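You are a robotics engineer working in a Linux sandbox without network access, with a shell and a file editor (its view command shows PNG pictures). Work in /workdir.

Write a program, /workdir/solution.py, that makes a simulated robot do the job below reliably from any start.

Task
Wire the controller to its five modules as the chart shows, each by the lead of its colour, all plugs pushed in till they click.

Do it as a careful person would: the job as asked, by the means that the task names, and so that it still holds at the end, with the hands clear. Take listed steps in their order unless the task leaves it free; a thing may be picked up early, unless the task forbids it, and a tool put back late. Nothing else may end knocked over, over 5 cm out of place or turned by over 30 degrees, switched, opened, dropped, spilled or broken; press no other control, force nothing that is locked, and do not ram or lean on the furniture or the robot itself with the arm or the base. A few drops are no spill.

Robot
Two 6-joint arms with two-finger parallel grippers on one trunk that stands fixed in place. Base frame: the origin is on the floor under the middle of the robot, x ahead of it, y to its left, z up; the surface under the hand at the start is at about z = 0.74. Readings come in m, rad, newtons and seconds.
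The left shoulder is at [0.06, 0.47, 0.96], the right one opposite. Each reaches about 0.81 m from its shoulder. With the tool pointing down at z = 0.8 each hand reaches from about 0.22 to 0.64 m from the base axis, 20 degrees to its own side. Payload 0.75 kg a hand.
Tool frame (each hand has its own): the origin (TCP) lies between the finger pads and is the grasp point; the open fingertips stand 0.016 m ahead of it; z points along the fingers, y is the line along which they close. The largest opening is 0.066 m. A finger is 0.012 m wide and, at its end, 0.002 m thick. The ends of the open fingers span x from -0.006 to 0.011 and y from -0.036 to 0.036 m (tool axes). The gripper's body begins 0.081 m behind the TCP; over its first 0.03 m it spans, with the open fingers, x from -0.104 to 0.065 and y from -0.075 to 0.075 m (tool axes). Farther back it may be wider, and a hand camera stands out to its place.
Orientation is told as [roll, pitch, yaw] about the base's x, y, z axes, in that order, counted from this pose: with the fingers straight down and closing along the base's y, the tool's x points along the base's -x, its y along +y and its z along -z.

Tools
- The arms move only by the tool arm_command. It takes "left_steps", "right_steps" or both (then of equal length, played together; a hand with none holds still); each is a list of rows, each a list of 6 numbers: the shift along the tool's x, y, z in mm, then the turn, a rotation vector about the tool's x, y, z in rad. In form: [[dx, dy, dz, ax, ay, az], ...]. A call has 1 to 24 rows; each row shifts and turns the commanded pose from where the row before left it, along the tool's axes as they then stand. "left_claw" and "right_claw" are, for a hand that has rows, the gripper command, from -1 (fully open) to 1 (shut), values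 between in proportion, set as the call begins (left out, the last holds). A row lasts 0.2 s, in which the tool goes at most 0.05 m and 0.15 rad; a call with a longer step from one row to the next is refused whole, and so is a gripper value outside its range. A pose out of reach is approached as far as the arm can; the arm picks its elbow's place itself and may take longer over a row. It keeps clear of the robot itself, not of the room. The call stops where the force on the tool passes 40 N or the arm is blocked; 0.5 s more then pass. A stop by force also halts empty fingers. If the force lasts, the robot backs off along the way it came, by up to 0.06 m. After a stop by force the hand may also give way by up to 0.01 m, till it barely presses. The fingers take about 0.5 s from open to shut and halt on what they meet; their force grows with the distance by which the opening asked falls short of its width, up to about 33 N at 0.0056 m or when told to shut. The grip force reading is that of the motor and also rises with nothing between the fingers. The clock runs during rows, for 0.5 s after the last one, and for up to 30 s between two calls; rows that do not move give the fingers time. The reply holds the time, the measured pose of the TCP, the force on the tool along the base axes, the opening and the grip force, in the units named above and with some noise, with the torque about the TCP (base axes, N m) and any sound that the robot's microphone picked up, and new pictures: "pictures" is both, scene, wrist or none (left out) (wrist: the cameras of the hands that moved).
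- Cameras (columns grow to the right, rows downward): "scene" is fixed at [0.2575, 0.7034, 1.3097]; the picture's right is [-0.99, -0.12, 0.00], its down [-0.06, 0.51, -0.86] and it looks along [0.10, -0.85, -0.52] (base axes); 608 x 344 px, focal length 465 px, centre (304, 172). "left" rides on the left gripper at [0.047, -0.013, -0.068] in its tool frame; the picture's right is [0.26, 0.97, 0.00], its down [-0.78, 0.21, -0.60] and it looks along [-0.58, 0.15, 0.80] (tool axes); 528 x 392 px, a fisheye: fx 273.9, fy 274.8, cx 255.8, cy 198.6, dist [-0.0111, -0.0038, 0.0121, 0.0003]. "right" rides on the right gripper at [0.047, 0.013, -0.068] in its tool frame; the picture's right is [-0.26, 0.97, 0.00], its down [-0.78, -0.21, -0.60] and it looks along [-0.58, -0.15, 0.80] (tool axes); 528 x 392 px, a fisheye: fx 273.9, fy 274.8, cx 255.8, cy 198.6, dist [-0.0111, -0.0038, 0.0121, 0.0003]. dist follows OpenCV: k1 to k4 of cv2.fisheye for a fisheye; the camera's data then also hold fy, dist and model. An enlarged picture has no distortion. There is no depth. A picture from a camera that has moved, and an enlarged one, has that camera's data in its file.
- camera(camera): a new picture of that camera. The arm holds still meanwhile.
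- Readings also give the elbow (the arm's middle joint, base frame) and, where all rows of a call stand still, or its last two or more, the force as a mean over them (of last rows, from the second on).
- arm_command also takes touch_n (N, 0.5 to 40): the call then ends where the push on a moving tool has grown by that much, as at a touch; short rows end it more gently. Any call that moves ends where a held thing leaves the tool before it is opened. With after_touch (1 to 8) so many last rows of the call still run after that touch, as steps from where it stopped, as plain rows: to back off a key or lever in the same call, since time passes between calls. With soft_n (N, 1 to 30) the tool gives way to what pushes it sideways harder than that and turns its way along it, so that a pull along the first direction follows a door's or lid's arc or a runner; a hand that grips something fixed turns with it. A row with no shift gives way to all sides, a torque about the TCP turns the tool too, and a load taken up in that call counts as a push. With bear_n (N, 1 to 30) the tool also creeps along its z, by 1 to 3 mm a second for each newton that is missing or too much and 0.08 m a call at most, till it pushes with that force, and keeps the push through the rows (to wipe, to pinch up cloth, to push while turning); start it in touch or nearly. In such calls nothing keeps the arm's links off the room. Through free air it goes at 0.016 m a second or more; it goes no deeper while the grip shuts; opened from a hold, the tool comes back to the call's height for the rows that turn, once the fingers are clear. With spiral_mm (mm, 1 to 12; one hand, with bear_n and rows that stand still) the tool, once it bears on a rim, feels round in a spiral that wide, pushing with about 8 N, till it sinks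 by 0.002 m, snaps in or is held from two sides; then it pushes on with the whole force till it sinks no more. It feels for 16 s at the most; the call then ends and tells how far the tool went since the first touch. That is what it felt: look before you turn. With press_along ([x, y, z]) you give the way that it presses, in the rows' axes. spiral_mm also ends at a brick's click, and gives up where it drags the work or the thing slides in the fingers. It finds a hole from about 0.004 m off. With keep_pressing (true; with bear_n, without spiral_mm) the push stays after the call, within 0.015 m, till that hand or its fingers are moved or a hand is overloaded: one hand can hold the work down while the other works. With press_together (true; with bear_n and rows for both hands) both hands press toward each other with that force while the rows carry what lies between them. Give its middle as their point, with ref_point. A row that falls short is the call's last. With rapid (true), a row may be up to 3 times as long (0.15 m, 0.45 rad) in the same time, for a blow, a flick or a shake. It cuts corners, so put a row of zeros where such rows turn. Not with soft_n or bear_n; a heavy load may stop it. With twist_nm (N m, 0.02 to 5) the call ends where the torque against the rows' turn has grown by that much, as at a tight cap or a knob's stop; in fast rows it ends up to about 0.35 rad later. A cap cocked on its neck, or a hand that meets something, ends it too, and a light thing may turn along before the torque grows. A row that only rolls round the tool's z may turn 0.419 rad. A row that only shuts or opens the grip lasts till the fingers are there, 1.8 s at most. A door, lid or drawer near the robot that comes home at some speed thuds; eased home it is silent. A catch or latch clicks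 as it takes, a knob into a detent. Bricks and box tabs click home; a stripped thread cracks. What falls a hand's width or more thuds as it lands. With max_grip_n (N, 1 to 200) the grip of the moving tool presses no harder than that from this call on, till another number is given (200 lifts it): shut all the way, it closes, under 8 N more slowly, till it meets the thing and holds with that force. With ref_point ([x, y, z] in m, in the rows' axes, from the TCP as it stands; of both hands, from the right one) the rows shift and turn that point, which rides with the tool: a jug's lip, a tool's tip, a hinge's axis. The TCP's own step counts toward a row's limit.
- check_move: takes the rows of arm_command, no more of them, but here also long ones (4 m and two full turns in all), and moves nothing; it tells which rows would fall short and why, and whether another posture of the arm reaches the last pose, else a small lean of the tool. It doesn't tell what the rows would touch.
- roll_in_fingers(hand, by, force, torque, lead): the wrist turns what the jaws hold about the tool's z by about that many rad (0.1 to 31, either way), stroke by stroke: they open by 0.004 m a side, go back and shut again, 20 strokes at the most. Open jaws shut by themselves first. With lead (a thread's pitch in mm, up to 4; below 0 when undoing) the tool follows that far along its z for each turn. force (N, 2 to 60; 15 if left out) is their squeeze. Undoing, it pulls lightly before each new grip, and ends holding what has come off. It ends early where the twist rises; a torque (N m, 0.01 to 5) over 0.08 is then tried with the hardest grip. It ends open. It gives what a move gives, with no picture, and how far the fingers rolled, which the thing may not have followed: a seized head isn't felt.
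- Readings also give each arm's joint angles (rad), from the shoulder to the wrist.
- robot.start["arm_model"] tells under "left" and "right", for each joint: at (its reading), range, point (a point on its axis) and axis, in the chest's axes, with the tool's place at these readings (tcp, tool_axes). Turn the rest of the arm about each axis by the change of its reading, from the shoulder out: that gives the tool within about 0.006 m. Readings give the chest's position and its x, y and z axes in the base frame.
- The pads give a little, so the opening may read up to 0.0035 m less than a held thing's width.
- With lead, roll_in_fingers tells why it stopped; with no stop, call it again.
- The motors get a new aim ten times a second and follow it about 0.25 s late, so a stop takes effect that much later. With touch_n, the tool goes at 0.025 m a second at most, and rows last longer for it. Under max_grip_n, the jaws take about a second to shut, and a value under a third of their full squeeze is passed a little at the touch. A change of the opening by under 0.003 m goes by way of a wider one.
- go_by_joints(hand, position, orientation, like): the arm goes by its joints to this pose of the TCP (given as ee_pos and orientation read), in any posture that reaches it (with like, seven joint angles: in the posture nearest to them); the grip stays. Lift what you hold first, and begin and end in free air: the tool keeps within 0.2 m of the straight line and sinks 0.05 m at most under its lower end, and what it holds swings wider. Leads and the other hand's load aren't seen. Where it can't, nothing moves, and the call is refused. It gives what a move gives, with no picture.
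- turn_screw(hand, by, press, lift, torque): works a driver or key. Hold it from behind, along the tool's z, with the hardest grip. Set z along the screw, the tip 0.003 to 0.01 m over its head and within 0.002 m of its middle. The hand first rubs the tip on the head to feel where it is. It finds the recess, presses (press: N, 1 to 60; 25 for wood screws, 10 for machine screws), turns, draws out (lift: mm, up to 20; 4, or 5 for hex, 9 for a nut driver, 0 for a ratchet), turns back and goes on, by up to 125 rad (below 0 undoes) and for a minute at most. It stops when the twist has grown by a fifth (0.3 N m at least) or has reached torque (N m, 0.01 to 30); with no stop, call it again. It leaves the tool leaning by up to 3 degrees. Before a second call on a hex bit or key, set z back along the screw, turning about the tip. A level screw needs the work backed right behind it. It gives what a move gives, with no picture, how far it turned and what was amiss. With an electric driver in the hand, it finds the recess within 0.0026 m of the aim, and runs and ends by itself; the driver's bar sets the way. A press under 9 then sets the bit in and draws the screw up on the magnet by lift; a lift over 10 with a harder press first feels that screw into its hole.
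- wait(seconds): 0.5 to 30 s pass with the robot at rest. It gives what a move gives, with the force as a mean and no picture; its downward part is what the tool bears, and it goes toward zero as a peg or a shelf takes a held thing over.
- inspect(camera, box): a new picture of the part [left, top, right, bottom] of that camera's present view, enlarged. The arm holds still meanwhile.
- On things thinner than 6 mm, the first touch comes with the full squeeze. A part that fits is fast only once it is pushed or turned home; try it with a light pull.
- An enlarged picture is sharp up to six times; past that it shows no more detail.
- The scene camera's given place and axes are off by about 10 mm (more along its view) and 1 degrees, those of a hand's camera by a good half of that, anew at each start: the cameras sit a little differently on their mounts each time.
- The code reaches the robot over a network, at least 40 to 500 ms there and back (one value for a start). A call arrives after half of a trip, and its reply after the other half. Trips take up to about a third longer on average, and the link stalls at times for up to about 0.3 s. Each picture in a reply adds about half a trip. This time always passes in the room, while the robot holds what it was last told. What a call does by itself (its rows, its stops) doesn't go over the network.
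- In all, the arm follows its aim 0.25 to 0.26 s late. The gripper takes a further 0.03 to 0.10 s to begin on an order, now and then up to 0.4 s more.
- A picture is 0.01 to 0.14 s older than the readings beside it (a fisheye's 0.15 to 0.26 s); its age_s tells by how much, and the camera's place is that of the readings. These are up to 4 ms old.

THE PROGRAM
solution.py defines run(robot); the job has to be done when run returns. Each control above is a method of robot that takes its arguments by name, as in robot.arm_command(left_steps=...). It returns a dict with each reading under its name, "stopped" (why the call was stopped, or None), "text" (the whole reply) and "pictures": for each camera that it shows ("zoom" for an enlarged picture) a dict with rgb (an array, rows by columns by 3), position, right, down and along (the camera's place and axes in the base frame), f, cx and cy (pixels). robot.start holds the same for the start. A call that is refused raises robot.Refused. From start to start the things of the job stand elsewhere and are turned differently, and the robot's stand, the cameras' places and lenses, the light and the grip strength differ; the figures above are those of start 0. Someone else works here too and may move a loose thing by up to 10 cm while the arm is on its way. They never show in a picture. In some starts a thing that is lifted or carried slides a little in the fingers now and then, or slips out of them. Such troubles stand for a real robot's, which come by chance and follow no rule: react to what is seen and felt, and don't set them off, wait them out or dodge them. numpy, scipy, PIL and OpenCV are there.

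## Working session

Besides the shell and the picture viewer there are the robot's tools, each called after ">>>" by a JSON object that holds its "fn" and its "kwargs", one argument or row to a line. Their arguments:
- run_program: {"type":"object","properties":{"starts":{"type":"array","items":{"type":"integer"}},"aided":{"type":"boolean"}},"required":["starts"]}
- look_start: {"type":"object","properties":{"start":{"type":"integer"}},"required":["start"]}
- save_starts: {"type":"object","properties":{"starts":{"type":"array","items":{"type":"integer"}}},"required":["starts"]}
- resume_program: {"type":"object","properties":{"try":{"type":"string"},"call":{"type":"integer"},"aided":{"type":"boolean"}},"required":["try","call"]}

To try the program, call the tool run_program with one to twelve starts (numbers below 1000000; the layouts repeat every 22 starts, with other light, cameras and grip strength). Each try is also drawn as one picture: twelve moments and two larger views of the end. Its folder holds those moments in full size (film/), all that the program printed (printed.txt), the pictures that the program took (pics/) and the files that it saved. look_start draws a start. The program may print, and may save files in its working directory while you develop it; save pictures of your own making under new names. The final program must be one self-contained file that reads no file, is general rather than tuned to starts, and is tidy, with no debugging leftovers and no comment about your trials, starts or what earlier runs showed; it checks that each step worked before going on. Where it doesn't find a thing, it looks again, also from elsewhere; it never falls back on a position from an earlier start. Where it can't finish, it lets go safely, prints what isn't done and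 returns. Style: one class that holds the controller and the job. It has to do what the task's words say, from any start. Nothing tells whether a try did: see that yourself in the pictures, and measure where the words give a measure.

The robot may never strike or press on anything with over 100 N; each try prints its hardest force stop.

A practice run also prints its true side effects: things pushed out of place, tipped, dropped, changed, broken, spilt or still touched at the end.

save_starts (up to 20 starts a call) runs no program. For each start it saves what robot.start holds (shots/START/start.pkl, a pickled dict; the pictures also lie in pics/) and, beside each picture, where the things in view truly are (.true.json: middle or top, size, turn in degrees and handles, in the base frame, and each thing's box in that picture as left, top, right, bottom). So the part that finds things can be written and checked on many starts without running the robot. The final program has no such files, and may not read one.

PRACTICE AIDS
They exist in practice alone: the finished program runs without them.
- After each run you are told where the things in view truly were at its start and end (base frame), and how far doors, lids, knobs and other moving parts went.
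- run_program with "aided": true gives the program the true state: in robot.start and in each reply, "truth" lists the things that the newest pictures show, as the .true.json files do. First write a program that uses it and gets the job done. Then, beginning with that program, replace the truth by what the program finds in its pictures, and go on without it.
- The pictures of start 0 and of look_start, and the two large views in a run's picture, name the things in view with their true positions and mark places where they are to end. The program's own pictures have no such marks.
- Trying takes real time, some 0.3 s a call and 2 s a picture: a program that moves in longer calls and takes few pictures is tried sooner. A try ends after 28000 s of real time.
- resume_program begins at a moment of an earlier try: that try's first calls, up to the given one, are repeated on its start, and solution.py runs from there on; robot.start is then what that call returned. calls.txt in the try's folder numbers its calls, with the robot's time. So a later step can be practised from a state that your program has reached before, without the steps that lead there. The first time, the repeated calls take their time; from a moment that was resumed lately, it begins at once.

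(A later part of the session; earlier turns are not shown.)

```bash
cd /workdir && sed -n 1,520p src/c_job.py
```

```text
# ---------------------------------------------------------------- the job

class Wiring:
    """Drives the arms and works through the chart. A step that fails raises RuntimeError."""

    def __init__(self, robot):
        self.robot, start = robot, robot.start
        self.arms = [make_arm(name, start["arm_model"][name], np.array(start["chest position"]))
                     for name in ("left", "right")]
        self.seated, self.order, self.loose, self.top_view = set(), list(CHART), [], {}
        self.heard, self.setbacks, self.moves = Counter(), Counter(), Counter()
        self.colour, self.in_doubt = None, False
        self.read(start)

    # ---- moving

    def read(self, reply):
        for arm in self.arms:
            if f"{arm.name}_ee_pos" in reply:
                rotation = Rotation.from_euler("xyz", reply[f"{arm.name}_orientation"]).as_matrix() @ FINGERS_DOWN
                joints = np.array(reply[f"{arm.name}_joint angles"])[JOINTS]
                arm.q = inverse(arm, pose(rotation, reply[f"{arm.name}_ee_pos"]), joints)[0]
                arm.opening = reply[f"{arm.name}_opening"]
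        sounds = [sound for sound in ("snap", "pop") if sound in str(reply.get("heard"))]
        self.heard.update(sounds)
        self.in_doubt |= "pop" in sounds
        return reply

    def command(self, arm, rows, opening=None):
        claw = {} if opening is None else {f"{arm.name}_claw": 1 - 2 * opening / FULL_OPENING}
        for first in range(0, len(rows), 24):
            reply = self.read(self.robot.arm_command(**{f"{arm.name}_steps": rows[first:first + 24]}, **claw))
            if reply["stopped"]:
                arm.aim = arm.q
                raise RuntimeError(reply["stopped"])

    def glide(self, arm, goal, pace, least=0.0, opening=None, load=0.0):
        """One straight move of the tool; each joint that has to turn first takes up its friction."""
        target, miss = inverse(arm, goal, arm.q, arm.errors)
        if miss > 3 * MM or np.any(np.clip(target, *arm.limits.T) != target):
            target = posture(arm, goal, bend=0.2)
        if target is None:
            raise RuntimeError("a pose is out of reach")
        levers = norm(forward(arm, arm.q)[1][:3], axis=0) + 0.03
        sense = np.sign(target - arm.q) * (abs(target - arm.q) * levers > least)
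        sag, band = friction(arm, arm.q)
        lead = (arm.aim - arm.q - sag) / band
        lead = np.where(sense, sense * np.clip(lead * sense, 0.9, 1.5), np.clip(lead, -1, 1))
        start = arm.aim if np.any(load) else arm.q + sag + lead * band
        sag, band = friction(arm, target)
        end = np.where(sense, target, arm.q) + sag + lead * band + load
        rows = rows_between(arm, arm.aim, start) + rows_between(arm, start, end, pace) + [STILL]
        arm.aim = end
        self.command(arm, rows, opening)

    def move(self, arm, goal, tolerance=None, opening=None):
        """Takes the tool to a pose in the bench frame; with a tolerance, slowly and till it is there."""
        if not tolerance:
            self.glide(arm, goal, STEADY if arm.opening < 0.02 else FAST, opening=opening)
            return
        for _ in range(4):
            self.glide(arm, goal, SLOW, 0.3 * tolerance, opening)
            left = gap(self.tool(arm), goal)
            if norm(left[:3]) < tolerance and norm(left[3:]) < 0.02:
                return

    def relax(self, arm):
        """Takes all push off the hand."""
        aim, arm.aim = arm.aim, arm.q + friction(arm, arm.q)[0]
        self.command(arm, rows_between(arm, aim, arm.aim, STEADY))

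    def tool(self, arm):
        return forward(arm, arm.q, arm.errors)[0]

    def rise(self, arm):
        tool = self.tool(arm)
        if tool[2, 3] < CARRY_HEIGHT - 0.02:
            self.move(arm, shifted(tool, (CARRY_HEIGHT - tool[2, 3]) * Z))

    def rest(self, arm):
        """Parks the arm high at its own side, which also makes its commanded pose exactly known."""
        if not arm.resting:
            self.rise(arm)
            place = [0.3, 0.38 * arm.side, 1.05]
            arm.aim = inverse(arm, pose(FINGERS_DOWN, place), EASY_POSTURE)[0]
            self.read(self.robot.go_by_joints(hand=arm.name, position=place, orientation=[0, 0, 0],
                                              like=np.insert(arm.aim, 2, 0).tolist()))
            arm.resting = True

    def travel(self, arm, goal, tolerance=None, opening=None):
        """Up, across and down to the goal, with the other arm out of the way."""
        for other in self.arms:
            if other is not arm:
                self.rest(other)
        arm.resting = False
        self.rise(arm)
        if goal[2, 3] < CARRY_HEIGHT - 0.02:
            self.move(arm, shifted(goal, (CARRY_HEIGHT - goal[2, 3]) * Z), opening=opening)
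        self.move(arm, goal, tolerance, opening)

    def set_fingers(self, arm, opening):
        self.command(arm, [STILL] * 4, opening)

    # ---- looking

    def look(self, arm, box=None):
        reply = self.robot.inspect(camera=arm.name, box=box) if box else self.robot.camera(camera=arm.name)
        picture = self.read(reply)["pictures"]["zoom" if box else arm.name]
        view = Record(rgb=picture["rgb"].astype(np.float32), f=picture["f"], fy=picture.get("fy", picture["f"]),
                      cx=picture["cx"], cy=picture["cy"], dist=picture.get("dist"), opening=arm.opening,
                      balance=arm.balance, camera=self.tool(arm) @ arm.mount)
        view.rays = pixel_rays(view)
        view.hidden = finger_mask(view, arm.mount)
        return view

    def learn(self, arm, fit):
        """Improves the arm's model with a sighting of the modules, if that is a clear one."""
        if fit.hits < 60 or fit.share < 0.7:
            return False
        arm.sightings = arm.sightings[-19:] + [(arm.q, fit.camera, fit.covariance)]
        arm.errors = estimate_errors(arm)
        return True

    def calibrate(self, arm):
        """Finds the camera's place on the hand, then the hand's place before the modules."""
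        fits = []
        for x, y in ((0.3, 0.12), (0.34, 0.04), (0.3, 0.2)):
            self.travel(arm, pose(FINGERS_DOWN, arm.errors[9:] + [x, y * arm.side, 0.92]), opening=FULL_OPENING)
            views = [self.look(arm, [110, 10, 430, 330])]
            self.set_fingers(arm, FULL_OPENING / 2)
            views.append(self.look(arm, [150, 50, 390, 290]))
            for view in views:
                view.hidden[:] = 0
            fits.append(fit_mount(views, arm.mount))
            if fits[-1].share > 0.75:
                break
        arm.mount = max(fits, key=lambda fit: fit.hits).mount
        for x, y, z in ((0.33, 0.08, 0.88), (0.36, 0, 0.86), (0.3, 0.15, 0.9), (0.36, 0.12, 0.92)):
            place = arm.errors[9:] + [x, y + 0.03 * (arm.side - 1), z]
            self.travel(arm, pose(tilted(35), place), opening=FULL_OPENING)
            fit = search_faces(self.look(arm), 0.16)
            if fit.hits > 110 and fit.share > 0.8 and self.learn(arm, fit):
                return
        raise RuntimeError("the modules were not found")

    def sight(self, arm):
        """A picture whose camera pose is corrected by the modules in it, where they show clearly."""
        view = self.look(arm)
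        fit = fit_faces(view, view.camera, (8 * MM, 0.03), (12, 10, 8, 6, 4, 3))
        if fit.share < 0.7:
            fit = search_faces(view, 0.02)
        if self.learn(arm, fit):
            view.camera = fit.camera
        return view

    def nearer_arm(self, y):
        return self.arms[int(y < self.arms[0].errors[10])]

    def survey(self):
        """Looks along the whole bench for the loose plugs and for free room; from other places after a setback."""
        x, aside = ((-0.21, 0), (-0.24, 0.045), (-0.18, -0.045))[self.setbacks[self.colour] % 3]
        found, nearest = [], np.full(CELLS.shape[:2], np.inf)
        self.top_view = dict.fromkeys(["bench", *CHART], 0)
        for y in np.add(STATIONS[::-1] if self.arms[0].resting else STATIONS, aside):
            arm = self.nearer_arm(y)
            self.travel(arm, pose(tilted(-3), [x, y, 0.2]), opening=FULL_OPENING)
            view = self.sight(arm)
            classify(view)
            arm.balance = view.bench / view.bench.mean()
            found += [plug for colour in CHART if self.open_sockets(colour) for plug in find_plugs(view, colour)]
            maps = {name: read_map(view, name, CELLS + 2 * MM * Z, -1) for name in self.top_view}
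            distance = np.where(maps["bench"] < 0, np.inf, norm(CELLS - view.camera[:3, 3], axis=-1))
            self.top_view = {name: np.where(distance < nearest, maps[name], self.top_view[name]) for name in maps}
            nearest = np.minimum(distance, nearest)
        self.loose = []
        for colour in CHART:
            plugs = distinct([plug for plug in found if plug.colour == colour])[:len(self.open_sockets(colour))]
            self.loose += [plug for plug in plugs if plug.score > 0.72] or plugs

    def check_sockets(self):
        """Strikes off the plugs that have come out; gives those that sit in their socket without being home."""
        names, plugs = sorted(SOCKETS, key=SOCKETS.get), {}
        for pair in zip(names[::2], names[1::2]):
            y = np.mean([SOCKETS[name] for name in pair]) * MM
            arm = self.nearer_arm(y)
            self.travel(arm, pose(tilted(10), [-0.1, y - 0.01 * arm.side, 0.1]), opening=FULL_OPENING)
            camera = self.sight(arm).camera
            view = self.look(arm, HOVER_BOX)
            view.camera = camera
            for colour, name in itertools.product(CHART, pair):
                if name in CHART[colour]:
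                    fit = max((fit_plug(view, at_socket(name, out * MM), colour, IN_SOCKET) for out in (-10, -6, -2)),
                              key=lambda fit: fit.hits)
                    there = find_hole(view, name) is None
                    out = apply(fit.frame, PIN_TIP - PIN_LENGTH * X) @ -X if fit.share > 0.5 else 3 * MM
                    plugs[name] = Record(colour=colour, frame=levelled(fit.frame), out=out, there=there, share=fit.share)
        self.seated = {name for name in self.seated if plugs[name].there and plugs[name].out < 4 * MM}
        while len(self.seated) > max(0, self.heard["snap"] - self.heard["pop"]):
            self.seated.remove(max(self.seated, key=lambda name: plugs[name].out))
        return [(plug, name) for name, plug in plugs.items() if plug.there and plug.share > 0.5 and name not in self.seated]

    def open_sockets(self, colour):
        return [name for name in CHART[colour] if name not in self.seated]

    def look_at_grip(self, arm):
        """Measures where the held plug sits in the fingers; gives the picture, with the plug masked out."""
        view, tool = self.look(arm, GRIP_BOX), self.tool(arm)
        guesses = ((0, 0, 0), (4, 0, 0), (-4, 0, 0), (0, -5, 0), (0, 0, 0.25), (0, 0, -0.25))
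        fits = [fit_plug(view, nudged(tool @ arm.held, np.array([x * MM, 0, z * MM, 0, pitch, 0])), arm.plug.colour, IN_HAND)
                for x, z, pitch in guesses]
        best = max(fits, key=lambda fit: fit.hits + 2 * (fit is fits[0]))
        if arm.opening < 0.009 or best.hits < 12 or best.share < 0.52:
            raise RuntimeError("the plug does not sit in the fingers as it should")
        arm.held = inv(tool) @ best.frame
        if cable_over(view, best.frame) > 0.08:
            raise RuntimeError("a cable has caught on the plug")
        outline = project(view, plug_outline(inv(view.camera) @ best.frame)[0][:, 0])
        cv2.fillConvexPoly(view.hidden, cv2.convexHull(outline.astype(np.int32)), 1)
        return view

    # ---- handling a plug

    def hover(self, arm, plug, grip):
        """Brings the open fingers over a plug, following it if it lies elsewhere now; gives its pose."""
        frame = plug.frame
        self.travel(arm, shifted(frame, HOVER * Z) @ inv(grip), opening=GRIP_OPENING)
        for _ in range(3 if frame[2, 3] < SOCKET_HEIGHT / 2 else 0):
            view = self.look(arm, HOVER_BOX)
            classify(view)
            found = [other.frame for other in find_plugs(view, plug.colour)]
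            if not found:
                raise RuntimeError("the plug is not where it was seen")
            seen = min(found, key=lambda other: norm(gap(other, frame) * [1, 1, 0, 0, 0, 0.02]))
            off, frame = gap(frame, seen), seen
            if norm(off[:2]) < 0.015 and abs(off[5]) < 0.4:
                break
            self.approach(arm, frame, grip, HOVER)
        return frame

    def approach(self, arm, frame, grip, height, tolerance=None):
        if not self.can_hold(arm, frame, grip, bend=0.4):
            raise RuntimeError("the plug is out of reach")
        self.move(arm, shifted(frame, height * Z) @ inv(grip), tolerance)

    def back_out(self, arm, frame, distance):
        """Draws what is gripped backward along the plug's line, out from under whatever lies across its nose."""
        grip = inv(self.tool(arm)) @ frame
        for part in (1, 0.6, 0.3):
            back = shifted(frame, -part * distance * frame[:3, 0])
            if back[0, 3] > -0.3 and -0.33 < back[1, 3] < 0.27 and self.can_hold(arm, back, grip, bend=0.4):
                self.glide(arm, shifted(back, MM * Z) @ inv(grip), 2 * SLOW)
                return

    def pick(self, arm, plug, grip):
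        """Grips a plug by its body and lifts it."""
        frame = self.hover(arm, plug, grip)
        self.approach(arm, frame, grip, 13 * MM, 2 * MM)
        fit = fit_plug(self.look(arm, GRIP_BOX), frame, plug.colour, ON_BENCH)
        if fit.share > 0.5:
            frame = levelled(fit.frame)
        self.approach(arm, frame, grip, 0, 1.5 * MM)
        self.set_fingers(arm, 0)
        self.back_out(arm, frame, 0.03)
        if not 0.011 < arm.opening < 0.0155:
            raise RuntimeError("the fingers did not close on the plug alone")
        arm.plug, arm.held = plug, grip
        self.rise(arm)
        self.look_at_grip(arm)

    def pull_out(self, plug):
        """Draws a plug that cannot be picked up into the open, by the cone behind its body."""
        ways = self.grips(plug, (20, 35, 0, 50, -20), CONE)
        if not ways:
            raise RuntimeError("the plug is out of reach")
        arm, grip = ways[0]
        frame = self.hover(arm, plug, grip)
        self.approach(arm, frame, grip, 0, 2 * MM)
        self.set_fingers(arm, 0)
        self.back_out(arm, frame, 0.05)
        self.let_go(arm)

    def lay_down(self, arm, spot):
        """Comes down along the plug's own line, so that the cable trails behind it."""
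        above = shifted(spot, 0.07 * Z - 0.035 * spot[:3, 0])
        self.travel(arm, (above if self.can_hold(arm, above, arm.held, 0.3) else shifted(spot, 0.07 * Z)) @ inv(arm.held))
        self.move(arm, shifted(spot, 1.5 * MM * Z) @ inv(arm.held), 3 * MM)
        self.let_go(arm)

    def let_go(self, arm):
        arm.plug = None
        self.set_fingers(arm, GRIP_OPENING)
        self.rise(arm)

    def insert(self, arm, name):
        """Lines the held plug up by sight and pushes it in till it clicks."""
        roll = self.roll_for(arm, name, arm.held)
        if roll is None:
            raise RuntimeError("the socket is out of reach with this grip")
        correction = self.find_socket(arm, name, roll)
        for aside, above in ((0.3, 0), (0.3, 0), (0.3, 1.2), (0.3, -1.2), (-1.2, 0), (1.8, 0)):
            goal = shifted(at_socket(name, 4 * MM, roll), np.array([0, aside * arm.side, above]) * MM)
            correction = self.line_up(arm, name, goal, correction)
            lined_up = correction @ goal @ inv(arm.held)
            if self.push(arm, lined_up):
                self.seated.add(name)
                arm.plug = None
                self.set_fingers(arm, GRIP_OPENING)
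                self.glide(arm, shifted(self.tool(arm), turn(roll * X) @ [-4 * MM, 0, 0.03]), 2 * SLOW)
                return
            self.glide(arm, shifted(lined_up, -8 * MM * X), SLOW)
        raise RuntimeError("the plug did not click")

    def find_socket(self, arm, name, roll):
        """Looks for the hole past the held plug; gives the correction from true places to the arm's own reckoning."""
        self.travel(arm, shifted(at_socket(name, 0.02, roll), -3 * MM * arm.side * Y) @ inv(arm.held))
        camera = self.sight(arm).camera
        correction = self.tool(arm) @ arm.mount @ inv(camera)
        for aside, above in ((-6, -5), (4, -5), (-3, 6), (-3, 0)):
            better = self.measure_socket(arm, name, correction)
            if better is not None:
                return better
            offset = np.array([0, aside * arm.side, above]) * MM
            self.move(arm, correction @ shifted(at_socket(name, 0.015, roll), offset) @ inv(arm.held))
        raise RuntimeError("the socket is not in sight")

    def measure_socket(self, arm, name, correction):
        view = self.look_at_grip(arm)
        reckoned, view.camera = view.camera, inv(correction) @ view.camera
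        offset = find_hole(view, name)
        if offset is None:
            return None
        fit = fit_faces(view, shifted(view.camera, -offset), (1.5 * MM, 0.006), (3, 2))
        return reckoned @ inv(fit.camera) if fit.holes[name] >= 5 else None

    def line_up(self, arm, name, goal, correction):
        """Brings the held plug to the goal, looking again after each move; gives the newest correction."""
        for _ in range(4):
            self.move(arm, correction @ goal @ inv(arm.held), 1 * MM)
            better = self.measure_socket(arm, name, correction)
            correction = correction if better is None else better
            plug = inv(correction) @ self.tool(arm) @ arm.held
            off = apply(plug, PIN_TIP) - apply(goal, PIN_TIP)
            if abs(off[0]) < 2.5 * MM and norm(off[1:]) < 1.2 * MM and norm(gap(plug, goal)[3:]) < 0.05:
                return correction
        if norm(off[1:]) > 3 * MM:
            raise RuntimeError("something holds the plug back")
        return correction

    def push(self, arm, lined_up):
        """Enters the hole and presses harder step by step while the plug goes in; tells whether it clicked."""
        snaps, tip, ways = self.heard["snap"], apply(arm.held, PIN_TIP), []
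        wrench = np.r_[X, np.cross(lined_up[:3, :3] @ tip, X)]
        yielding = forward(arm, arm.q)[1].T @ wrench / STIFFNESS
        for depth, force in ((4, 0), (9, 4), (11, 10), (11, 16), (11, 22)):
            load = np.clip(force * yielding * [0.5, 1, 1, 1, 1, 1], -0.1, 0.1)
            load[0] = np.clip(load[0], -0.06, 0.06)
            self.glide(arm, shifted(lined_up, (4 + depth) * MM * X), 2 * SLOW if force else SLOW / 2, load=load)
            ways.append(apply(self.tool(arm), tip) - apply(lined_up, tip))
            on_the_face = force >= 10 and ways[-1][0] - ways[0][0] < 3 * MM
            if self.heard["snap"] > snaps or on_the_face or norm(ways[-1][1:]) > 5 * MM:
                break
        self.relax(arm)
        return self.heard["snap"] > snaps

    # ---- planning

    def can_hold(self, arm, frame, grip, bend=0.65):
        """Whether the hand can come down to this plug and lift it."""
        tool = frame @ inv(grip)
        return (all(hand_is_clear(shifted(tool, height * Z), self.seated) for height in (0, 0.015, 0.03))
                and all(posture(arm, shifted(tool, height * Z), bend) is not None
                        for height in (0, CARRY_HEIGHT - tool[2, 3])))

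    def roll_for(self, arm, name, grip):
        """The least lean to the arm's own side with which it reaches a socket, if any."""
        rolls = np.radians([0, -12, -24]) * arm.side
        return next((roll for roll in rolls if self.can_hold(arm, at_socket(name, -PIN_LENGTH, roll), grip)), None)

    def grips(self, plug, tilts, along=BODY):
        arms = sorted(self.arms, key=lambda arm: arm is not self.nearer_arm(plug.frame[1, 3]))
        ways = [(arm, grip_frame(tilt, along)) for tilt in tilts for arm in arms]
        return [(arm, grip) for arm, grip in ways if self.can_hold(arm, plug.frame, grip)]

    def partner(self, plug):
        """Where the other end of a plug's lead is, as a list of one place or none."""
        return ([socket_place(name) for name in CHART[plug.colour] if name in self.seated]
                + [other.frame[:3, 3] for other in self.loose if other.colour == plug.colour and other is not plug])[:1]

    def free_spot(self, plug, arm, grip, name=None):
        """Where to lay a plug: near, roomy, clear of the leads that go in before it, and on its way to a socket."""
        x, y, yaw = (grid.ravel() for grid in np.meshgrid(
            np.arange(-0.27, -0.06, 0.01), np.arange(-0.31, 0.265, 0.01), np.radians(np.arange(-90, 91, 15))))
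        centres, axes = np.c_[x, y, 0 * x], np.c_[np.cos(yaw), np.sin(yaw), 0 * x]
        points = centres[:, None] + PLUG_LINE[:, :1] * axes[:, None]
        bare = (self.top_view["bench"] > 0.4) | (cv2.dilate(self.top_view[plug.colour], np.ones((3, 3))) > 0.3)
        room = cv2.distanceTransform(bare.astype(np.uint8), cv2.DIST_L2, 3) * CELL
        trail = centres - apply(plug.frame, -0.17 * X)
        cost = (0.4 * norm(centres - plug.frame[:3, 3], axis=1) + 0.4 * np.maximum(0.17 - norm(trail, axis=1), 0)
                + 0.12 * (1 - (unit(trail) * axes).sum(1)) + 0.01 * abs(yaw)
                + 0.08 * ramp(sample(room, (points[:, 1:-1, 1::-1] - CELLS[0, 0, 1::-1]) / CELL).min(1), 0.02, 0.002)
                + 10 * np.maximum(points[..., 1].max(1) - 0.275, 0) + 10 * np.maximum(overreach(arm, centres, axes, grip), 0))
        for colour in self.order[:self.order.index(plug.colour)]:
            cost += 0.5 * in_loop(colour, points, 0.018) + 0.05 * in_loop(colour, points, 0.03)
        for other in self.loose:
            if other is not plug:
                distance = norm(points[:, :, None, :2] - apply(other.frame, PLUG_LINE)[:, :2], axis=-1).min((1, 2))
                cost += 0.5 * ramp(distance, 0.032, 0.016)
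        for place in self.partner(plug):
            cost += 2 * np.maximum(norm(centres - place, axis=1) - 0.31, 0)
        if name:
            taker = min((one for one in self.arms if self.roll_for(one, name, grip_frame(20)) is not None),
                        key=lambda one: one is not self.nearer_arm(SOCKETS[name] * MM), default=arm)
            cost += 0.45 * abs(y - SOCKETS[name] * MM)
            cost += 10 * np.maximum(overreach(taker, centres, axes, grip_frame(20)) + 0.015, 0)
        for best in np.argsort(cost)[:1500]:
            if self.can_hold(arm, lying(x[best], y[best], yaw[best]), grip):
                return lying(x[best], y[best], yaw[best])
        raise RuntimeError("there is no room for the plug")

    def plan(self):
        """Orders the leads: those that are in or begun first, the rest so that the fewest plugs must make way."""
        covered = [(plug.colour, colour) for plug in self.loose for colour in CHART
                   if in_loop(colour, apply(plug.frame, PLUG_LINE))]

        def trouble(order):
            return ([(len(self.open_sockets(colour)) > 0, self.setbacks[colour] // 6, len(self.open_sockets(colour)))
                     for colour in order], sum(order.index(over) < order.index(under) for under, over in covered))

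        self.order = min(itertools.permutations(CHART), key=trouble)

    def next_plug(self):
        """The plug to handle now and its socket; without a socket, it only has to make way."""
        self.plan()
        self.colour = next(colour for colour in self.order if self.open_sockets(colour))
        for plug in self.loose:
            if (plug.colour != self.colour and self.moves[plug.colour] < 4 and self.setbacks[plug.colour] < 3
                    and len(self.open_sockets(self.colour)) == 2 and in_loop(self.colour, apply(plug.frame, PLUG_LINE))):
                self.colour = plug.colour
                return plug, None
        sockets = self.open_sockets(self.colour)
        plugs = sorted((plug for plug in self.loose if plug.colour == self.colour), key=lambda plug: plug.frame[1, 3])
        if not plugs:
            self.in_doubt |= self.setbacks[self.colour] % 3 == 1
            raise RuntimeError(f"no {self.colour} plug was found")
        if len(plugs) == 1:
            return plugs[0], min(sockets, key=lambda name: abs(SOCKETS[name] * MM - plugs[0].frame[1, 3]))

        def strain(end):
            span = socket_place(sockets[end]) - plugs[1 - end].frame[:3, 3]
            return (max(norm(span) - 0.3, 0.01 * norm(span)) + 10 * max(0.025 - span[1] * (2 * end - 1), 0)
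                    + 5 * max(0.055 - norm((span - 0.08 * X)[:2]), 0))

        end = sorted((0, 1), key=strain)[self.setbacks[self.colour] // 3 % 2]
        return plugs[end], sockets[end]

    def handle(self, plug, name):
        """Puts a plug into its socket or, failing that, where the next attempt is easier."""
        setbacks = self.setbacks[plug.colour]
        ways = self.grips(plug, (20, 28, 16, 36, 8, 45, 0, -15, -30))
        if not ways or setbacks % 3 == 2:
            self.setbacks[plug.colour] += 1
            self.pull_out(plug)
            return
        drags = name and any(norm(place - socket_place(name)) > 0.37 and norm(place - plug.frame[:3, 3]) < 0.2
                             for place in self.partner(plug))
        direct = [(arm, grip) for arm, grip in ways
                  if name and not drags and grip[2, 0] < 0.65 and self.roll_for(arm, name, grip) is not None]
        arm, grip = (direct or ways)[min(setbacks // 3, len(direct or ways) - 1)]
        if direct:
            self.pick(arm, plug, grip)
            self.insert(arm, name)
            self.setbacks[plug.colour] = 0
        else:
            spot = self.free_spot(plug, arm, grip, name)
            self.pick(arm, plug, grip)
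            self.lay_down(arm, spot)
            self.moves[plug.colour] += 1

    def recover(self, reason):
        """Lays down what a hand still holds, and parks the hands."""
        self.setbacks[self.colour] += 1
        for arm in self.arms:
            try:
                if arm.plug and arm.opening > 0.009:
                    if apply(self.tool(arm) @ arm.held, PIN_TIP)[0] > -8 * MM and self.tool(arm)[2, 3] > 0.025:
                        self.move(arm, shifted(self.tool(arm), -0.025 * X))
                    level = levelled(self.tool(arm) @ arm.held)
                    arm.held = inv(self.tool(arm)) @ level
                    self.lay_down(arm, self.free_spot(arm.plug, arm, arm.held))
            except RuntimeError:
                pass
            if not arm.resting:
                self.let_go(arm)
                self.rest(arm)

    def advance(self):
        """One step of the job."""
        if self.in_doubt:
            for plug, name in self.check_sockets():
                self.colour = plug.colour
                self.handle(plug, name)
                return
            self.in_doubt = False
        else:
            self.survey()
            self.handle(*self.next_plug())
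            self.in_doubt |= len(self.seated) == len(SOCKETS)

    def work(self):
        for arm in self.arms:
            self.rest(arm)
        for arm in self.arms:
            self.calibrate(arm)
        for _ in range(60):
            if len(self.seated) == len(SOCKETS) and not self.in_doubt:
                break
            try:
                self.advance()
```

```bash
cd /workdir && sed -n 515,530p src/c_job.py; cat src/dev.py; cat build.sh; ls runs | tail -20; ls runs/016_start9
```

```text
            self.calibrate(arm)
        for _ in range(60):
            if len(self.seated) == len(SOCKETS) and not self.in_doubt:
                break
            try:
                self.advance()
            except RuntimeError as reason:
                self.recover(reason)
        for arm in self.arms:
            self.rest(arm)


def run(robot):
    Wiring(robot).work()


# ================================================================ development wrapper
import pickle, time, traceback, os
np.set_printoptions(precision=1, suppress=True, linewidth=170)
LOG = None
LAST = Record(view=None, n=0, calls=0, t=0)
def say(*x):
    print(f'[{LAST.calls} {LAST.t:.0f}s v{LAST.n}]', *x, file=LOG, flush=True)
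def brief(frame):
    return f'({frame[0,3]*1000:.0f},{frame[1,3]*1000:.0f},{frame[2,3]*1000:.0f} yaw {np.degrees(np.arctan2(frame[1,0],frame[0,0])):.0f})'
_fit_plug, _fit_faces = fit_plug, fit_faces
def fit_plug(view, frame, colour, spread):
    f = _fit_plug(view, frame, colour, spread)
    view.notes.append(('plug', f.frame, f.hits, f.on_edge, view.camera.copy(), colour))
    return f
def fit_faces(view, camera, spread, reaches):
    f = _fit_faces(view, camera, spread, reaches)
    view.notes.append(('faces', f.camera, f.hits, f.on_edge, f.share, dict(f.holes)))
    return f
class Dev(Wiring):
    views = []
    def read(self, reply):
        if 'pictures' in reply and reply is not self.robot.start or reply is not self.robot.start: LAST.calls += 1
        LAST.reply = reply
        LAST.t = reply.get('time_s', LAST.t)
        if reply.get('heard'): say('HEARD', reply['heard'])
        if reply.get('stopped'): say('STOP', reply['stopped'][:110], [l for l in reply['text'].split('\n') if 'went' in l])
        if reply.get('truth'): self.truth = reply['truth']
        return super().read(reply)
    def look(self, arm, box=None):
        v = super().look(arm, box); v.notes = []; LAST.n += 1
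        v.tag = f'{LAST.n} {arm.name[0]} {traceback.extract_stack()[-2].name}'; v.q = arm.q; v.mount = arm.mount; v.hand = arm.name; v.errors = arm.errors; v.call = LAST.calls
        v.truth = getattr(self, 'truth', None)
        self.slim(); self.views.append(v)
        return v
    def slim(self):
        for k, v in enumerate(self.views[:-3]):
            if hasattr(v, 'rays'):
                d = dict(v.__dict__); d['rgb'] = v.rgb.astype(np.uint8)
                for key in ('rays', 'maps', 'hidden'): d.pop(key, None)
                self.views[k] = Record(**d)
    def move(self, arm, goal, tolerance=None, opening=None):
        c = LAST.calls
        super().move(arm, goal, tolerance, opening)
        left = gap(self.tool(arm), goal)
        if tolerance and norm(left[:3]) > tolerance: say('   move off', left[:3] * 1000, 'tries', LAST.calls - c)
    def learn(self, arm, fit):
        before = gap(self.tool(arm) @ arm.mount, fit.camera)
        ok = super().learn(arm, fit)
        if not ok or norm(before[:3]) > 0.005: say('   learn', arm.name, ok, fit.hits, round(fit.share, 2), before[:3] * 1000, np.degrees(before[3:]))
        return ok
    def survey(self):
        super().survey()
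        say('SURVEY', ' '.join(f'{p.colour[0]}{brief(p.frame)}{p.score:.2f}' for p in sorted(self.loose, key=lambda p: p.colour)))
        self.views[-1].loose = self.loose
    def handle(self, plug, name):
        say('HANDLE', plug.colour, brief(plug.frame), name, ''.join(c[0] for c in self.order), self.setbacks[plug.colour])
        super().handle(plug, name)
    def pick(self, arm, plug, grip):
        say('  pick', arm.name, round(np.degrees(np.arcsin(grip[2, 0]))))
        return super().pick(arm, plug, grip)
    def pull_out(self, plug):
        say('  PULL'); super().pull_out(plug)
    def approach(self, arm, frame, grip, height, *a):
        say('   approach', brief(frame), round(height * 1000), max([n[2] for n in self.views[-1].notes] or [0]))
        return super().approach(arm, frame, grip, height, *a)
    def set_fingers(self, arm, opening):
        super().set_fingers(arm, opening)
        if opening == 0: say('   closed', arm.opening)
    def look_at_grip(self, arm):
        try:
            v = super().look_at_grip(arm)
        except RuntimeError:
            say('   in hand failed', [int(n[2]) for n in self.views[-1].notes], arm.opening); raise
        h = v.held = arm.held; v.tag = v.tag.split(' look')[0] + ' ' + traceback.extract_stack()[-2].name
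        if 'pick' in v.tag: say('   held', h[:3, 3] * 1000, 'tilt', round(np.degrees(np.arcsin(h[2, 0])), 1), [int(n[2]) for n in v.notes])
        return v
    def sight(self, arm):
        v = super().sight(arm); v.tag = v.tag[:-5] + traceback.extract_stack()[-2].name
        if 'survey' not in v.tag:
            f = max(v.notes, key=lambda n: n[2]); say('   sight', f[2], round(f[4], 2), gap(forward(arm, v.q, v.errors)[0] @ arm.mount, v.camera)[:3] * 1000)
        return v
    def measure_socket(self, arm, name, correction):
        c = super().measure_socket(arm, name, correction); v = self.views[-1]; f = v.notes[-1]
        tip = apply(self.tool(arm) @ arm.held, PIN_TIP); true = apply(inv(correction if c is None else c), tip)
        say('   line', 'tip', (true - socket_place(name)) * 1000, 'corr', (true - tip) * 1000, 'NOHOLE' if c is None else f'hole {f[5].get(name)} {f[2]}',
            'held', v.held[:3, 3] * 1000, round(np.degrees(np.arcsin(v.held[2, 0]))), max(n[2] for n in v.notes[:6]))
        return c
    def push(self, arm, lined_up):
        self.pushing = arm.held, lined_up
        try: return super().push(arm, lined_up)
        finally: self.pushing = None
    pushing = None
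    def command(self, arm, rows, opening=None):
        super().command(arm, rows, opening)
        if self.pushing:
            held, lined = self.pushing
            say('   push', (apply(self.tool(arm) @ held, PIN_TIP) - apply(lined @ held, PIN_TIP) - 0.004 * X) * 1000, np.degrees(gap(lined, self.tool(arm))[3:]), 'F', LAST.reply[arm.name + '_contact_force'])
    def lay_down(self, arm, spot):
        say('  lay', brief(spot)); super().lay_down(arm, spot)
    def check_sockets(self):
        before = set(self.seated); r = super().check_sockets()
        say('CHECK lost', before - self.seated, 'strays', [(n, round(p.out * 1000, 1)) for p, n in r]); return r
    fails = 0
    def recover(self, reason):
        say('SETBACK', reason); self.fails += 1; super().recover(reason)
    def advance(self):
        if self.fails >= MAX_FAILS or time.time() - self.began > MAX_REAL: raise KeyError('dev cap')
        super().advance()
MAX_FAILS, MAX_REAL = 8, 2400
def run(robot):
    global LOG
    LOG = open('log.txt', 'w'); t = time.time(); job = Dev(robot); job.began = t
    try:
        job.work()
    except Exception:
        say(traceback.format_exc()); print(traceback.format_exc()[-300:] if 'dev cap' not in traceback.format_exc() else 'dev cap')
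    say('END', sorted(job.seated), dict(job.heard), f'{time.time()-t:.0f}s real, {time.process_time():.0f}s cpu')
    print('seated', len(job.seated), dict(job.heard), 'setbacks', job.fails, f'{time.time()-t:.0f}s')
    job.views += [None] * 3; job.slim()
    pickle.dump((job.views[:-3], job.arms), open('views.pkl', 'wb'))
#!/bin/sh
cd /workdir
if [ "$1" = final ]; then cat src/a_head.py src/b_vision.py src/c_job.py > solution.py
else cat src/a_head.py src/b_vision.py src/c_job.py src/dev.py > solution.py; fi
cat src/a_head.py src/b_vision.py src/c_job.py > core.py
python3 -c "import solution"
012_start6
013_start18
014_start12
014_start18
014_start3
014_start7
015_start0
015_start12
015_start18
015_start3
015_start7
015_start9
016_start0
016_start1
016_start12
016_start18
016_start3
016_start4
016_start7
016_start9
calls.txt
film
film.png
log.txt
pics
printed.txt
solution.py
views.pkl
```

```bash
cd /workdir && cut -c1-230 runs/016_start9/log.txt | grep -v -E "sight|line |held " | head -150
```

```text
[8 10s v3]    learn left True 287 1.0 [ -8.6 -45.8   0.1] [ 1.  -2.8 -4.4]
[15 19s v6]    learn right True 209 1.0 [-10.8 -33.1  -0.6] [ 0.5 -0.5  2.3]
[17 22s v7]    learn right False 48 1.0 [ 2.1 -0.7  1.4] [-0.1 -0.4 -0.4]
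[24 34s v10] SURVEY b(-148,-251,8 yaw 2)1.01 b(-150,-198,8 yaw 2)1.00 g(-47,56,7 yaw -22)1.03 g(-26,106,8 yaw -22)1.02 r(-67,-47,7 yaw -13)1.00 r(-55,5,7 yaw -13)0.96 w(-109,-101,7 yaw -21)1.01 w(-128,-152,7 yaw -21)1.00 y(-129,13
[24 34s v10] HANDLE green (-26,106,8 yaw -22) None wbryg 0
[24 34s v10]   pick left 20
[27 40s v11]    approach (-25,107,10 yaw -23) 13 53
[29 43s v12]    approach (-25,107,10 yaw -23) 0 53
[31 46s v12]    closed 0.0135
[34 50s v13]   lay (-70,230,8 yaw 15)
[47 77s v17]    learn right False 53 1.0 [0.2 0.2 0.9] [ 0.  0. -0.]
[47 77s v17] SURVEY b(-144,-254,8 yaw 2)1.01 b(-145,-200,7 yaw 2)1.00 g(-67,230,7 yaw 4)1.02 g(-45,58,7 yaw -37)1.00 r(-67,-47,7 yaw -13)0.97 r(-55,5,7 yaw -13)0.95 w(-128,-152,7 yaw -21)1.02 w(-109,-101,7 yaw -21)1.01 y(-130,135,
[47 77s v17] HANDLE green (-45,58,7 yaw -37) None wbryg 0
[47 77s v17]   pick left 20
[51 83s v18]    approach (-44,60,10 yaw -36) 13 53
[53 85s v19]    approach (-44,60,10 yaw -36) 0 53
[57 91s v19]    closed 0.0135
[60 94s v20]   lay (-70,50,8 yaw -15)
[73 121s v24]    learn right False 51 1.0 [0.2 0.2 1. ] [ 0.  0. -0.]
[73 121s v24] SURVEY b(-144,-253,8 yaw 2)1.02 b(-145,-200,7 yaw 2)0.99 g(-70,50,7 yaw -20)1.03 g(-65,230,7 yaw 17)1.03 r(-67,-47,7 yaw -12)0.97 r(-55,5,7 yaw -13)0.95 w(-109,-101,7 yaw -21)1.02 w(-129,-152,7 yaw -21)1.00 y(-129,13
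[73 121s v24] HANDLE yellow (-129,135,7 yaw -6) None wbryg 0
[73 121s v24]   pick left 20
[77 127s v25]    approach (-130,136,10 yaw -4) 13 51
[80 131s v26]    approach (-130,136,10 yaw -4) 0 53
[82 135s v26]    closed 0.0135
[85 138s v27]   lay (-150,230,8 yaw 30)
[98 167s v31]    learn right False 53 1.0 [-0.2 -0.   1.1] [-0.   0.   0.1]
[98 167s v31] SURVEY b(-145,-199,8 yaw 1)1.00 b(-144,-254,8 yaw 2)0.99 g(-70,50,7 yaw -20)1.03 g(-65,229,7 yaw 17)1.02 r(-67,-47,7 yaw -13)0.99 r(-55,5,7 yaw -13)0.95 w(-128,-152,7 yaw -21)1.03 w(-109,-101,7 yaw -21)1.00 y(-148,23
[98 167s v31] HANDLE white (-109,-101,7 yaw -21) SENSOR wbryg 0
[98 167s v31]   pick left 20
[102 174s v32]    approach (-109,-100,10 yaw -21) 13 52
[104 176s v33]    approach (-110,-100,10 yaw -21) 0 53
[108 182s v33]    move off [-0.1  1.1 -1.1] tries 4
[109 184s v33]    closed 0.0135
[122 201s v38]    push [5.  0.5 0.2] [-0.  -0.1 -0.2] F [-4.8, 2.6, 1.8]
[123 202s v38]    push [ 6.1 -0.6  0.1] [-0.   0.2 -0.1] F [-18.3, 5.5, 4.6]
[124 204s v38] HEARD snap
[124 204s v38]    push [13.1 -0.8 -0.9] [-0.3 -0.5 -0.1] F [-17.7, 3.8, 1.5]
[125 205s v38]    push [12.8 -0.4 -0.8] [-0.1 -0.6 -0.2] F [1.2, -0.2, -0.3]
[136 226s v42]    learn right False 55 1.0 [-0.3 -0.1  0.9] [-0.   0.1 -0. ]
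[136 226s v42] SURVEY b(-145,-199,7 yaw 2)1.01 b(-143,-253,8 yaw 2)0.99 g(-70,51,7 yaw -20)1.03 g(-65,229,7 yaw 17)1.03 r(-68,-47,7 yaw -12)0.97 r(-55,5,7 yaw -13)0.95 w(-125,-148,7 yaw -72)0.98 y(-148,229,7 yaw 31)1.02 y(-126,189
[136 226s v42] HANDLE white (-125,-148,7 yaw -72) IN 1 wbryg 0
[136 226s v42]   pick left 20
[140 232s v43]    approach (-124,-144,9 yaw -73) 13 52
[143 236s v44]    approach (-124,-144,9 yaw -73) 0 53
[145 240s v44]    closed 0.0135
[157 256s v48]    push [ 2.  -0.2  0.7] [ 0.   0.1 -0.4] F [-5.3, 3.7, 3.3]
[158 257s v48]    push [ 5.9 -1.1 -1.4] [-0.1  0.5 -0.3] F [-16.3, 7.8, 4.5]
[159 259s v48] HEARD snap
[159 259s v48]    push [ 9.9 -1.  -1.5] [-0.3 -0.1 -0.1] F [-19.5, 5.7, 2.7]
[160 260s v48]    push [ 9.8 -0.5 -1.4] [-0.2 -0.1 -0.1] F [1.0, -1.1, 1.1]
[164 265s v49]    learn left False 60 0.68 [ 0.2  5.2 -0.9] [-0.7 -0.1 -0.7]
[171 279s v52]    learn right False 53 1.0 [0.  0.3 1. ] [ 0.1  0.1 -0.1]
[171 279s v52] SURVEY b(-145,-200,8 yaw 1)1.00 b(-143,-254,8 yaw 2)0.97 g(-70,50,7 yaw -20)1.03 g(-66,230,7 yaw 17)1.03 r(-67,-47,7 yaw -12)0.97 r(-55,5,7 yaw -13)0.95 y(-149,230,7 yaw 31)1.03 y(-126,189,7 yaw -2)0.99
[171 279s v52] HANDLE black (-145,-200,8 yaw 1) OUT 3 wbryg 0
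[171 279s v52]   pick right 20
[174 283s v53]    approach (-143,-199,8 yaw 2) 13 53
[177 287s v54]    approach (-143,-199,8 yaw 2) 0 53
[179 290s v54]    closed 0.0135
[190 305s v57]    move off [ 0.3 -0.5 -1.7] tries 4
[194 309s v59]    push [ 0.5  1.9 -1.3] [-0.3  0.3  0.5] F [-10.0, -10.1, 2.9]
[195 310s v59]    push [ 1.3  4.9 -2. ] [-0.2  0.8  0.4] F [-20.4, -14.6, 4.0]
[196 311s v59]    push [ 0.6  4.6 -2.2] [-0.3  0.8  0.3] F [-1.4, -2.8, -0.4]
[201 318s v60]    push [ 0.9  1.4 -0.4] [-0.1  0.5  0.3] F [-9.4, -10.1, 2.3]
[202 320s v60]    push [ 1.8  2.6 -2.3] [-0.6  0.8  0.3] F [-19.7, -16.3, 3.8]
[203 322s v60]    push [ 6.9  3.1 -4.5] [-0.3  0.5  0.4] F [-25.7, -17.2, 2.1]
[204 323s v60]    push [ 6.8  2.  -3.9] [-0.4  0.6  0.2] F [-1.6, -1.8, -0.5]
[209 330s v60]    move off [0.2 0.6 0.8] tries 4
[216 337s v62]    push [ 1.5  0.9 -0.4] [-0.3  0.5 -0.2] F [-12.0, -12.8, 2.2]
[217 339s v62]    push [ 4.9  1.8 -1.3] [-0.3  0.6  0.4] F [-18.8, -16.0, 4.1]
[218 341s v62]    push [ 6.2  3.1 -3.1] [-0.1  0.5  0.2] F [-22.9, -12.8, 5.0]
[219 342s v62]    push [ 7.1  3.1 -3.6] [-0.1  0.4  0.2] F [-12.3, -1.1, -4.2]
[220 344s v62] HEARD snap
[220 344s v62]    push [11.1  3.  -2.8] [-0.  -0.7  0.5] F [-8.5, 4.1, -3.7]
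[221 345s v62]    push [10.9  1.4 -1.9] [-0.2 -0.6  0.4] F [-4.9, -6.6, -1.7]
[225 351s v63]    learn right False 46 1.0 [0.5 0.4 1.6] [ 0.1  0.1 -0. ]
[232 362s v66]    learn left False 52 0.66 [-0.5  4.8 -0.5] [-0.6 -0.2 -0.7]
[232 362s v66] SURVEY b(-139,-256,8 yaw -58)0.98 g(-70,50,7 yaw -20)1.03 g(-65,230,7 yaw 18)1.03 r(-67,-47,7 yaw -13)0.97 r(-55,5,7 yaw -13)0.95 y(-149,230,7 yaw 30)1.02 y(-126,189,7 yaw -3)0.98
[232 362s v66] HANDLE black (-139,-256,8 yaw -58) VALVE wbryg 0
[232 362s v66]   pick right 20
[236 369s v67]    approach (-137,-255,8 yaw -57) 13 53
[238 372s v68]    approach (-137,-254,8 yaw -57) 0 52
[240 375s v68]    closed 0.0135
[252 391s v72]    push [ 1.   2.1 -1.2] [-0.3  0.3  0.1] F [-4.8, -2.8, 2.4]
[253 392s v72]    push [ 1.7  3.1 -2.3] [-0.1  0.8  0.4] F [-17.7, -10.8, 4.9]
[254 394s v72]    push [ 2.7  4.8 -7.2] [-0.2  1.   0.5] F [-26.4, -15.9, 1.6]
[255 395s v72]    push [ 2.2  4.4 -7.5] [-0.1  1.1  0.3] F [-0.1, 1.5, 0.0]
[262 405s v74]    push [ 2.3  1.  -1.5] [-0.1  0.3  0.1] F [-10.0, -9.7, -0.3]
[263 406s v74]    push [ 3.7  2.1 -1. ] [-0.6  0.7  0.1] F [-22.7, -15.6, 4.9]
[264 408s v74]    push [ 9.2  1.9 -2.5] [-0.2  0.   0.2] F [-20.0, -8.7, 4.8]
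[265 410s v74]    push [10.6  2.2 -3.7] [-0.  -0.5  0.3] F [-9.8, 4.5, 1.2]
[266 412s v74] STOP stopped in row 5 (right hand): the force on the tool passed its limit at 40 N (the readings are from after the []
[266 412s v74] SETBACK stopped in row 5 (right hand): the force on the tool passed its limit at 40 N (the readings are from after the stop); the commanded pose is now the measured one
[267 413s v74]   lay (-120,-240,8 yaw -45)
[273 426s v74]    move off [-3.9 -2.9 -7.2] tries 4
[286 446s v78]    learn left False 35 0.71 [-0.8 -0.3 -0.1] [-0.1 -0.1 -0. ]
[286 446s v78] SURVEY b(-116,-238,8 yaw -52)0.96 g(-70,51,7 yaw -20)1.03 g(-66,229,8 yaw 17)1.02 r(-55,5,7 yaw -12)0.94 r(-67,-47,7 yaw -13)0.94 y(-149,230,7 yaw 31)0.99 y(-126,189,7 yaw -2)0.97
[286 446s v78] HANDLE black (-116,-238,8 yaw -52) VALVE wbryg 1
[286 446s v78]   pick right 20
[290 454s v79]    approach (-114,-238,8 yaw -53) 13 53
[293 458s v80]    approach (-114,-237,8 yaw -53) 0 53
[296 462s v80]    closed 0.0135
[307 477s v84]    push [ 2.2  0.5 -0.2] [-0.1  0.3  0.2] F [-8.4, -7.2, 0.8]
[308 478s v84]    push [ 5.6  0.9 -0.4] [-0.4  0.4  0.2] F [-15.7, -11.6, 3.3]
[309 480s v84] HEARD snap
[309 480s v84]    push [10.7  1.  -0.3] [ 0.4 -0.1  0. ] F [-18.7, -9.2, 3.5]
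[310 481s v84]    push [10.5  0.5 -0.2] [ 0.4 -0.1 -0.1] F [0.3, 1.7, 2.5]
[314 486s v85]    learn right False 45 0.83 [0.2 0.3 1.7] [ 0.1  0.1 -0.1]
[321 497s v88]    learn left False 57 0.7 [ 1.7 -6.3  1.1] [0.7 0.4 0.5]
[321 497s v88] SURVEY g(-70,50,7 yaw -20)1.03 g(-65,230,7 yaw 17)1.03 r(-67,-47,7 yaw -12)0.98 r(-55,5,7 yaw -13)0.95 y(-148,230,7 yaw 31)1.03 y(-126,189,7 yaw -1)0.99
[321 497s v88] HANDLE red (-67,-47,7 yaw -12) MOTOR wbryg 0
[321 497s v88]   pick left 20
[324 502s v89]    approach (-67,-46,9 yaw -14) 13 52
[327 506s v90]    approach (-68,-46,8 yaw -14) 0 52
[329 510s v90]    closed 0.0135
[332 514s v91]   lay (-200,-200,8 yaw -75)
[338 528s v92]    learn left False 55 0.68 [  0.2 -14.7   1.2] [1.5 0.2 1.6]
[345 540s v95]    learn right False 44 0.85 [0.1 0.1 1.7] [ 0.1  0.2 -0.1]
[345 540s v95] SURVEY g(-70,50,7 yaw -20)1.03 g(-65,230,7 yaw 17)1.03 r(-202,-204,7 yaw -77)0.99 r(-55,5,7 yaw -12)0.95 y(-149,231,7 yaw 30)1.02 y(-126,189,7 yaw -1)0.99
[345 540s v95] HANDLE red (-55,5,7 yaw -12) OUT 2 wbryg 0
[345 540s v95]   pick left 20
[349 546s v96]    approach (-55,6,8 yaw -13) 13 52
[351 548s v97]    approach (-55,6,8 yaw -13) 0 53
[355 554s v97]    closed 0.0135
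[361 562s v99]    learn left False 83 0.67 [-0.8 -1.7 -1.7] [ 0.2 -0.6  0.4]
[367 569s v101]    push [ 2.7 -0.6 -0.5] [ 0.1  0.2 -0.1] F [-7.4, 7.8, 1.5]
[368 571s v101]    push [ 3.7 -1.3 -0.9] [ 0.5  0.6 -0. ] F [-18.0, 12.7, 5.6]
[369 572s v101] HEARD snap
[369 572s v101]    push [11.8 -1.  -0.2] [-0.3 -0.2 -0.2] F [-24.1, 13.5, 2.9]
[370 573s v101]    push [11.4 -0.5 -0.1] [-0.3 -0.1 -0.1] F [2.0, -2.5, 2.3]
[374 579s v102]    learn left False 59 0.7 [ 0.8 -0.6 -0.5] [-0.1 -0.  -0.1]
[381 590s v105]    learn right False 45 0.85 [0.2 0.2 0.9] [ 0.1  0.  -0.1]
[381 590s v105] SURVEY g(-70,50,7 yaw -20)1.03 g(-65,230,7 yaw 17)1.03 r(-204,-204,7 yaw -78)0.99 y(-149,230,7 yaw 30)1.02 y(-126,190,7 yaw -2)1.00
[381 590s v105] HANDLE red (-204,-204,7 yaw -78) MOTOR wbryg 0
[381 590s v105]   pick right 20
[384 596s v106]    approach (-202,-203,9 yaw -77) 13 52
[387 600s v107]    approach (-203,-202,9 yaw -77) 0 53
[390 604s v107]    closed 0.0132
[396 613s v109]    learn right False 34 0.76 [ 2.1 -0.3 -1.4] [-0.1 -0.1 -0. ]
[402 620s v111]    push [2.3 0.4 0.7] [-0.1  0.2  0. ] F [-5.7, -3.2, 0.1]
[403 622s v111]    push [6.7 0.6 0. ] [-0.   0.3  0.1] F [-15.5, -5.7, 4.0]
[404 623s v111] HEARD snap
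[404 623s v111]    push [11.8  1.  -0. ] [ 0.6 -0.2  0.1] F [-21.8, -7.2, 3.4]
[405 624s v111]    push [11.6  0.5  0.2] [ 0.5 -0.2 -0. ] F [0.1, 1.5, 2.6]
[409 629s v112]    learn right False 33 0.62 [-2.5  8.4  0.3] [-0.7 -0.3 -1.3]
[411 632s v113]    learn right False 121 0.69 [-1.2  3.6 -0.5] [-0.4 -0.2 -0.4]
[416 641s v115]    learn left False 58 0.65 [ 0.8  5.3 -0.5] [-0.7  0.  -0.8]
[416 641s v115] SURVEY g(-65,230,7 yaw 17)1.03 g(-70,50,7 yaw -20)1.02 y(-149,230,7 yaw 31)1.03 y(-126,190,7 yaw -2)1.00
[416 641s v115] HANDLE yellow (-126,190,7 yaw -2) LAMP wbryg 0
[416 641s v115]   pick left 20
```

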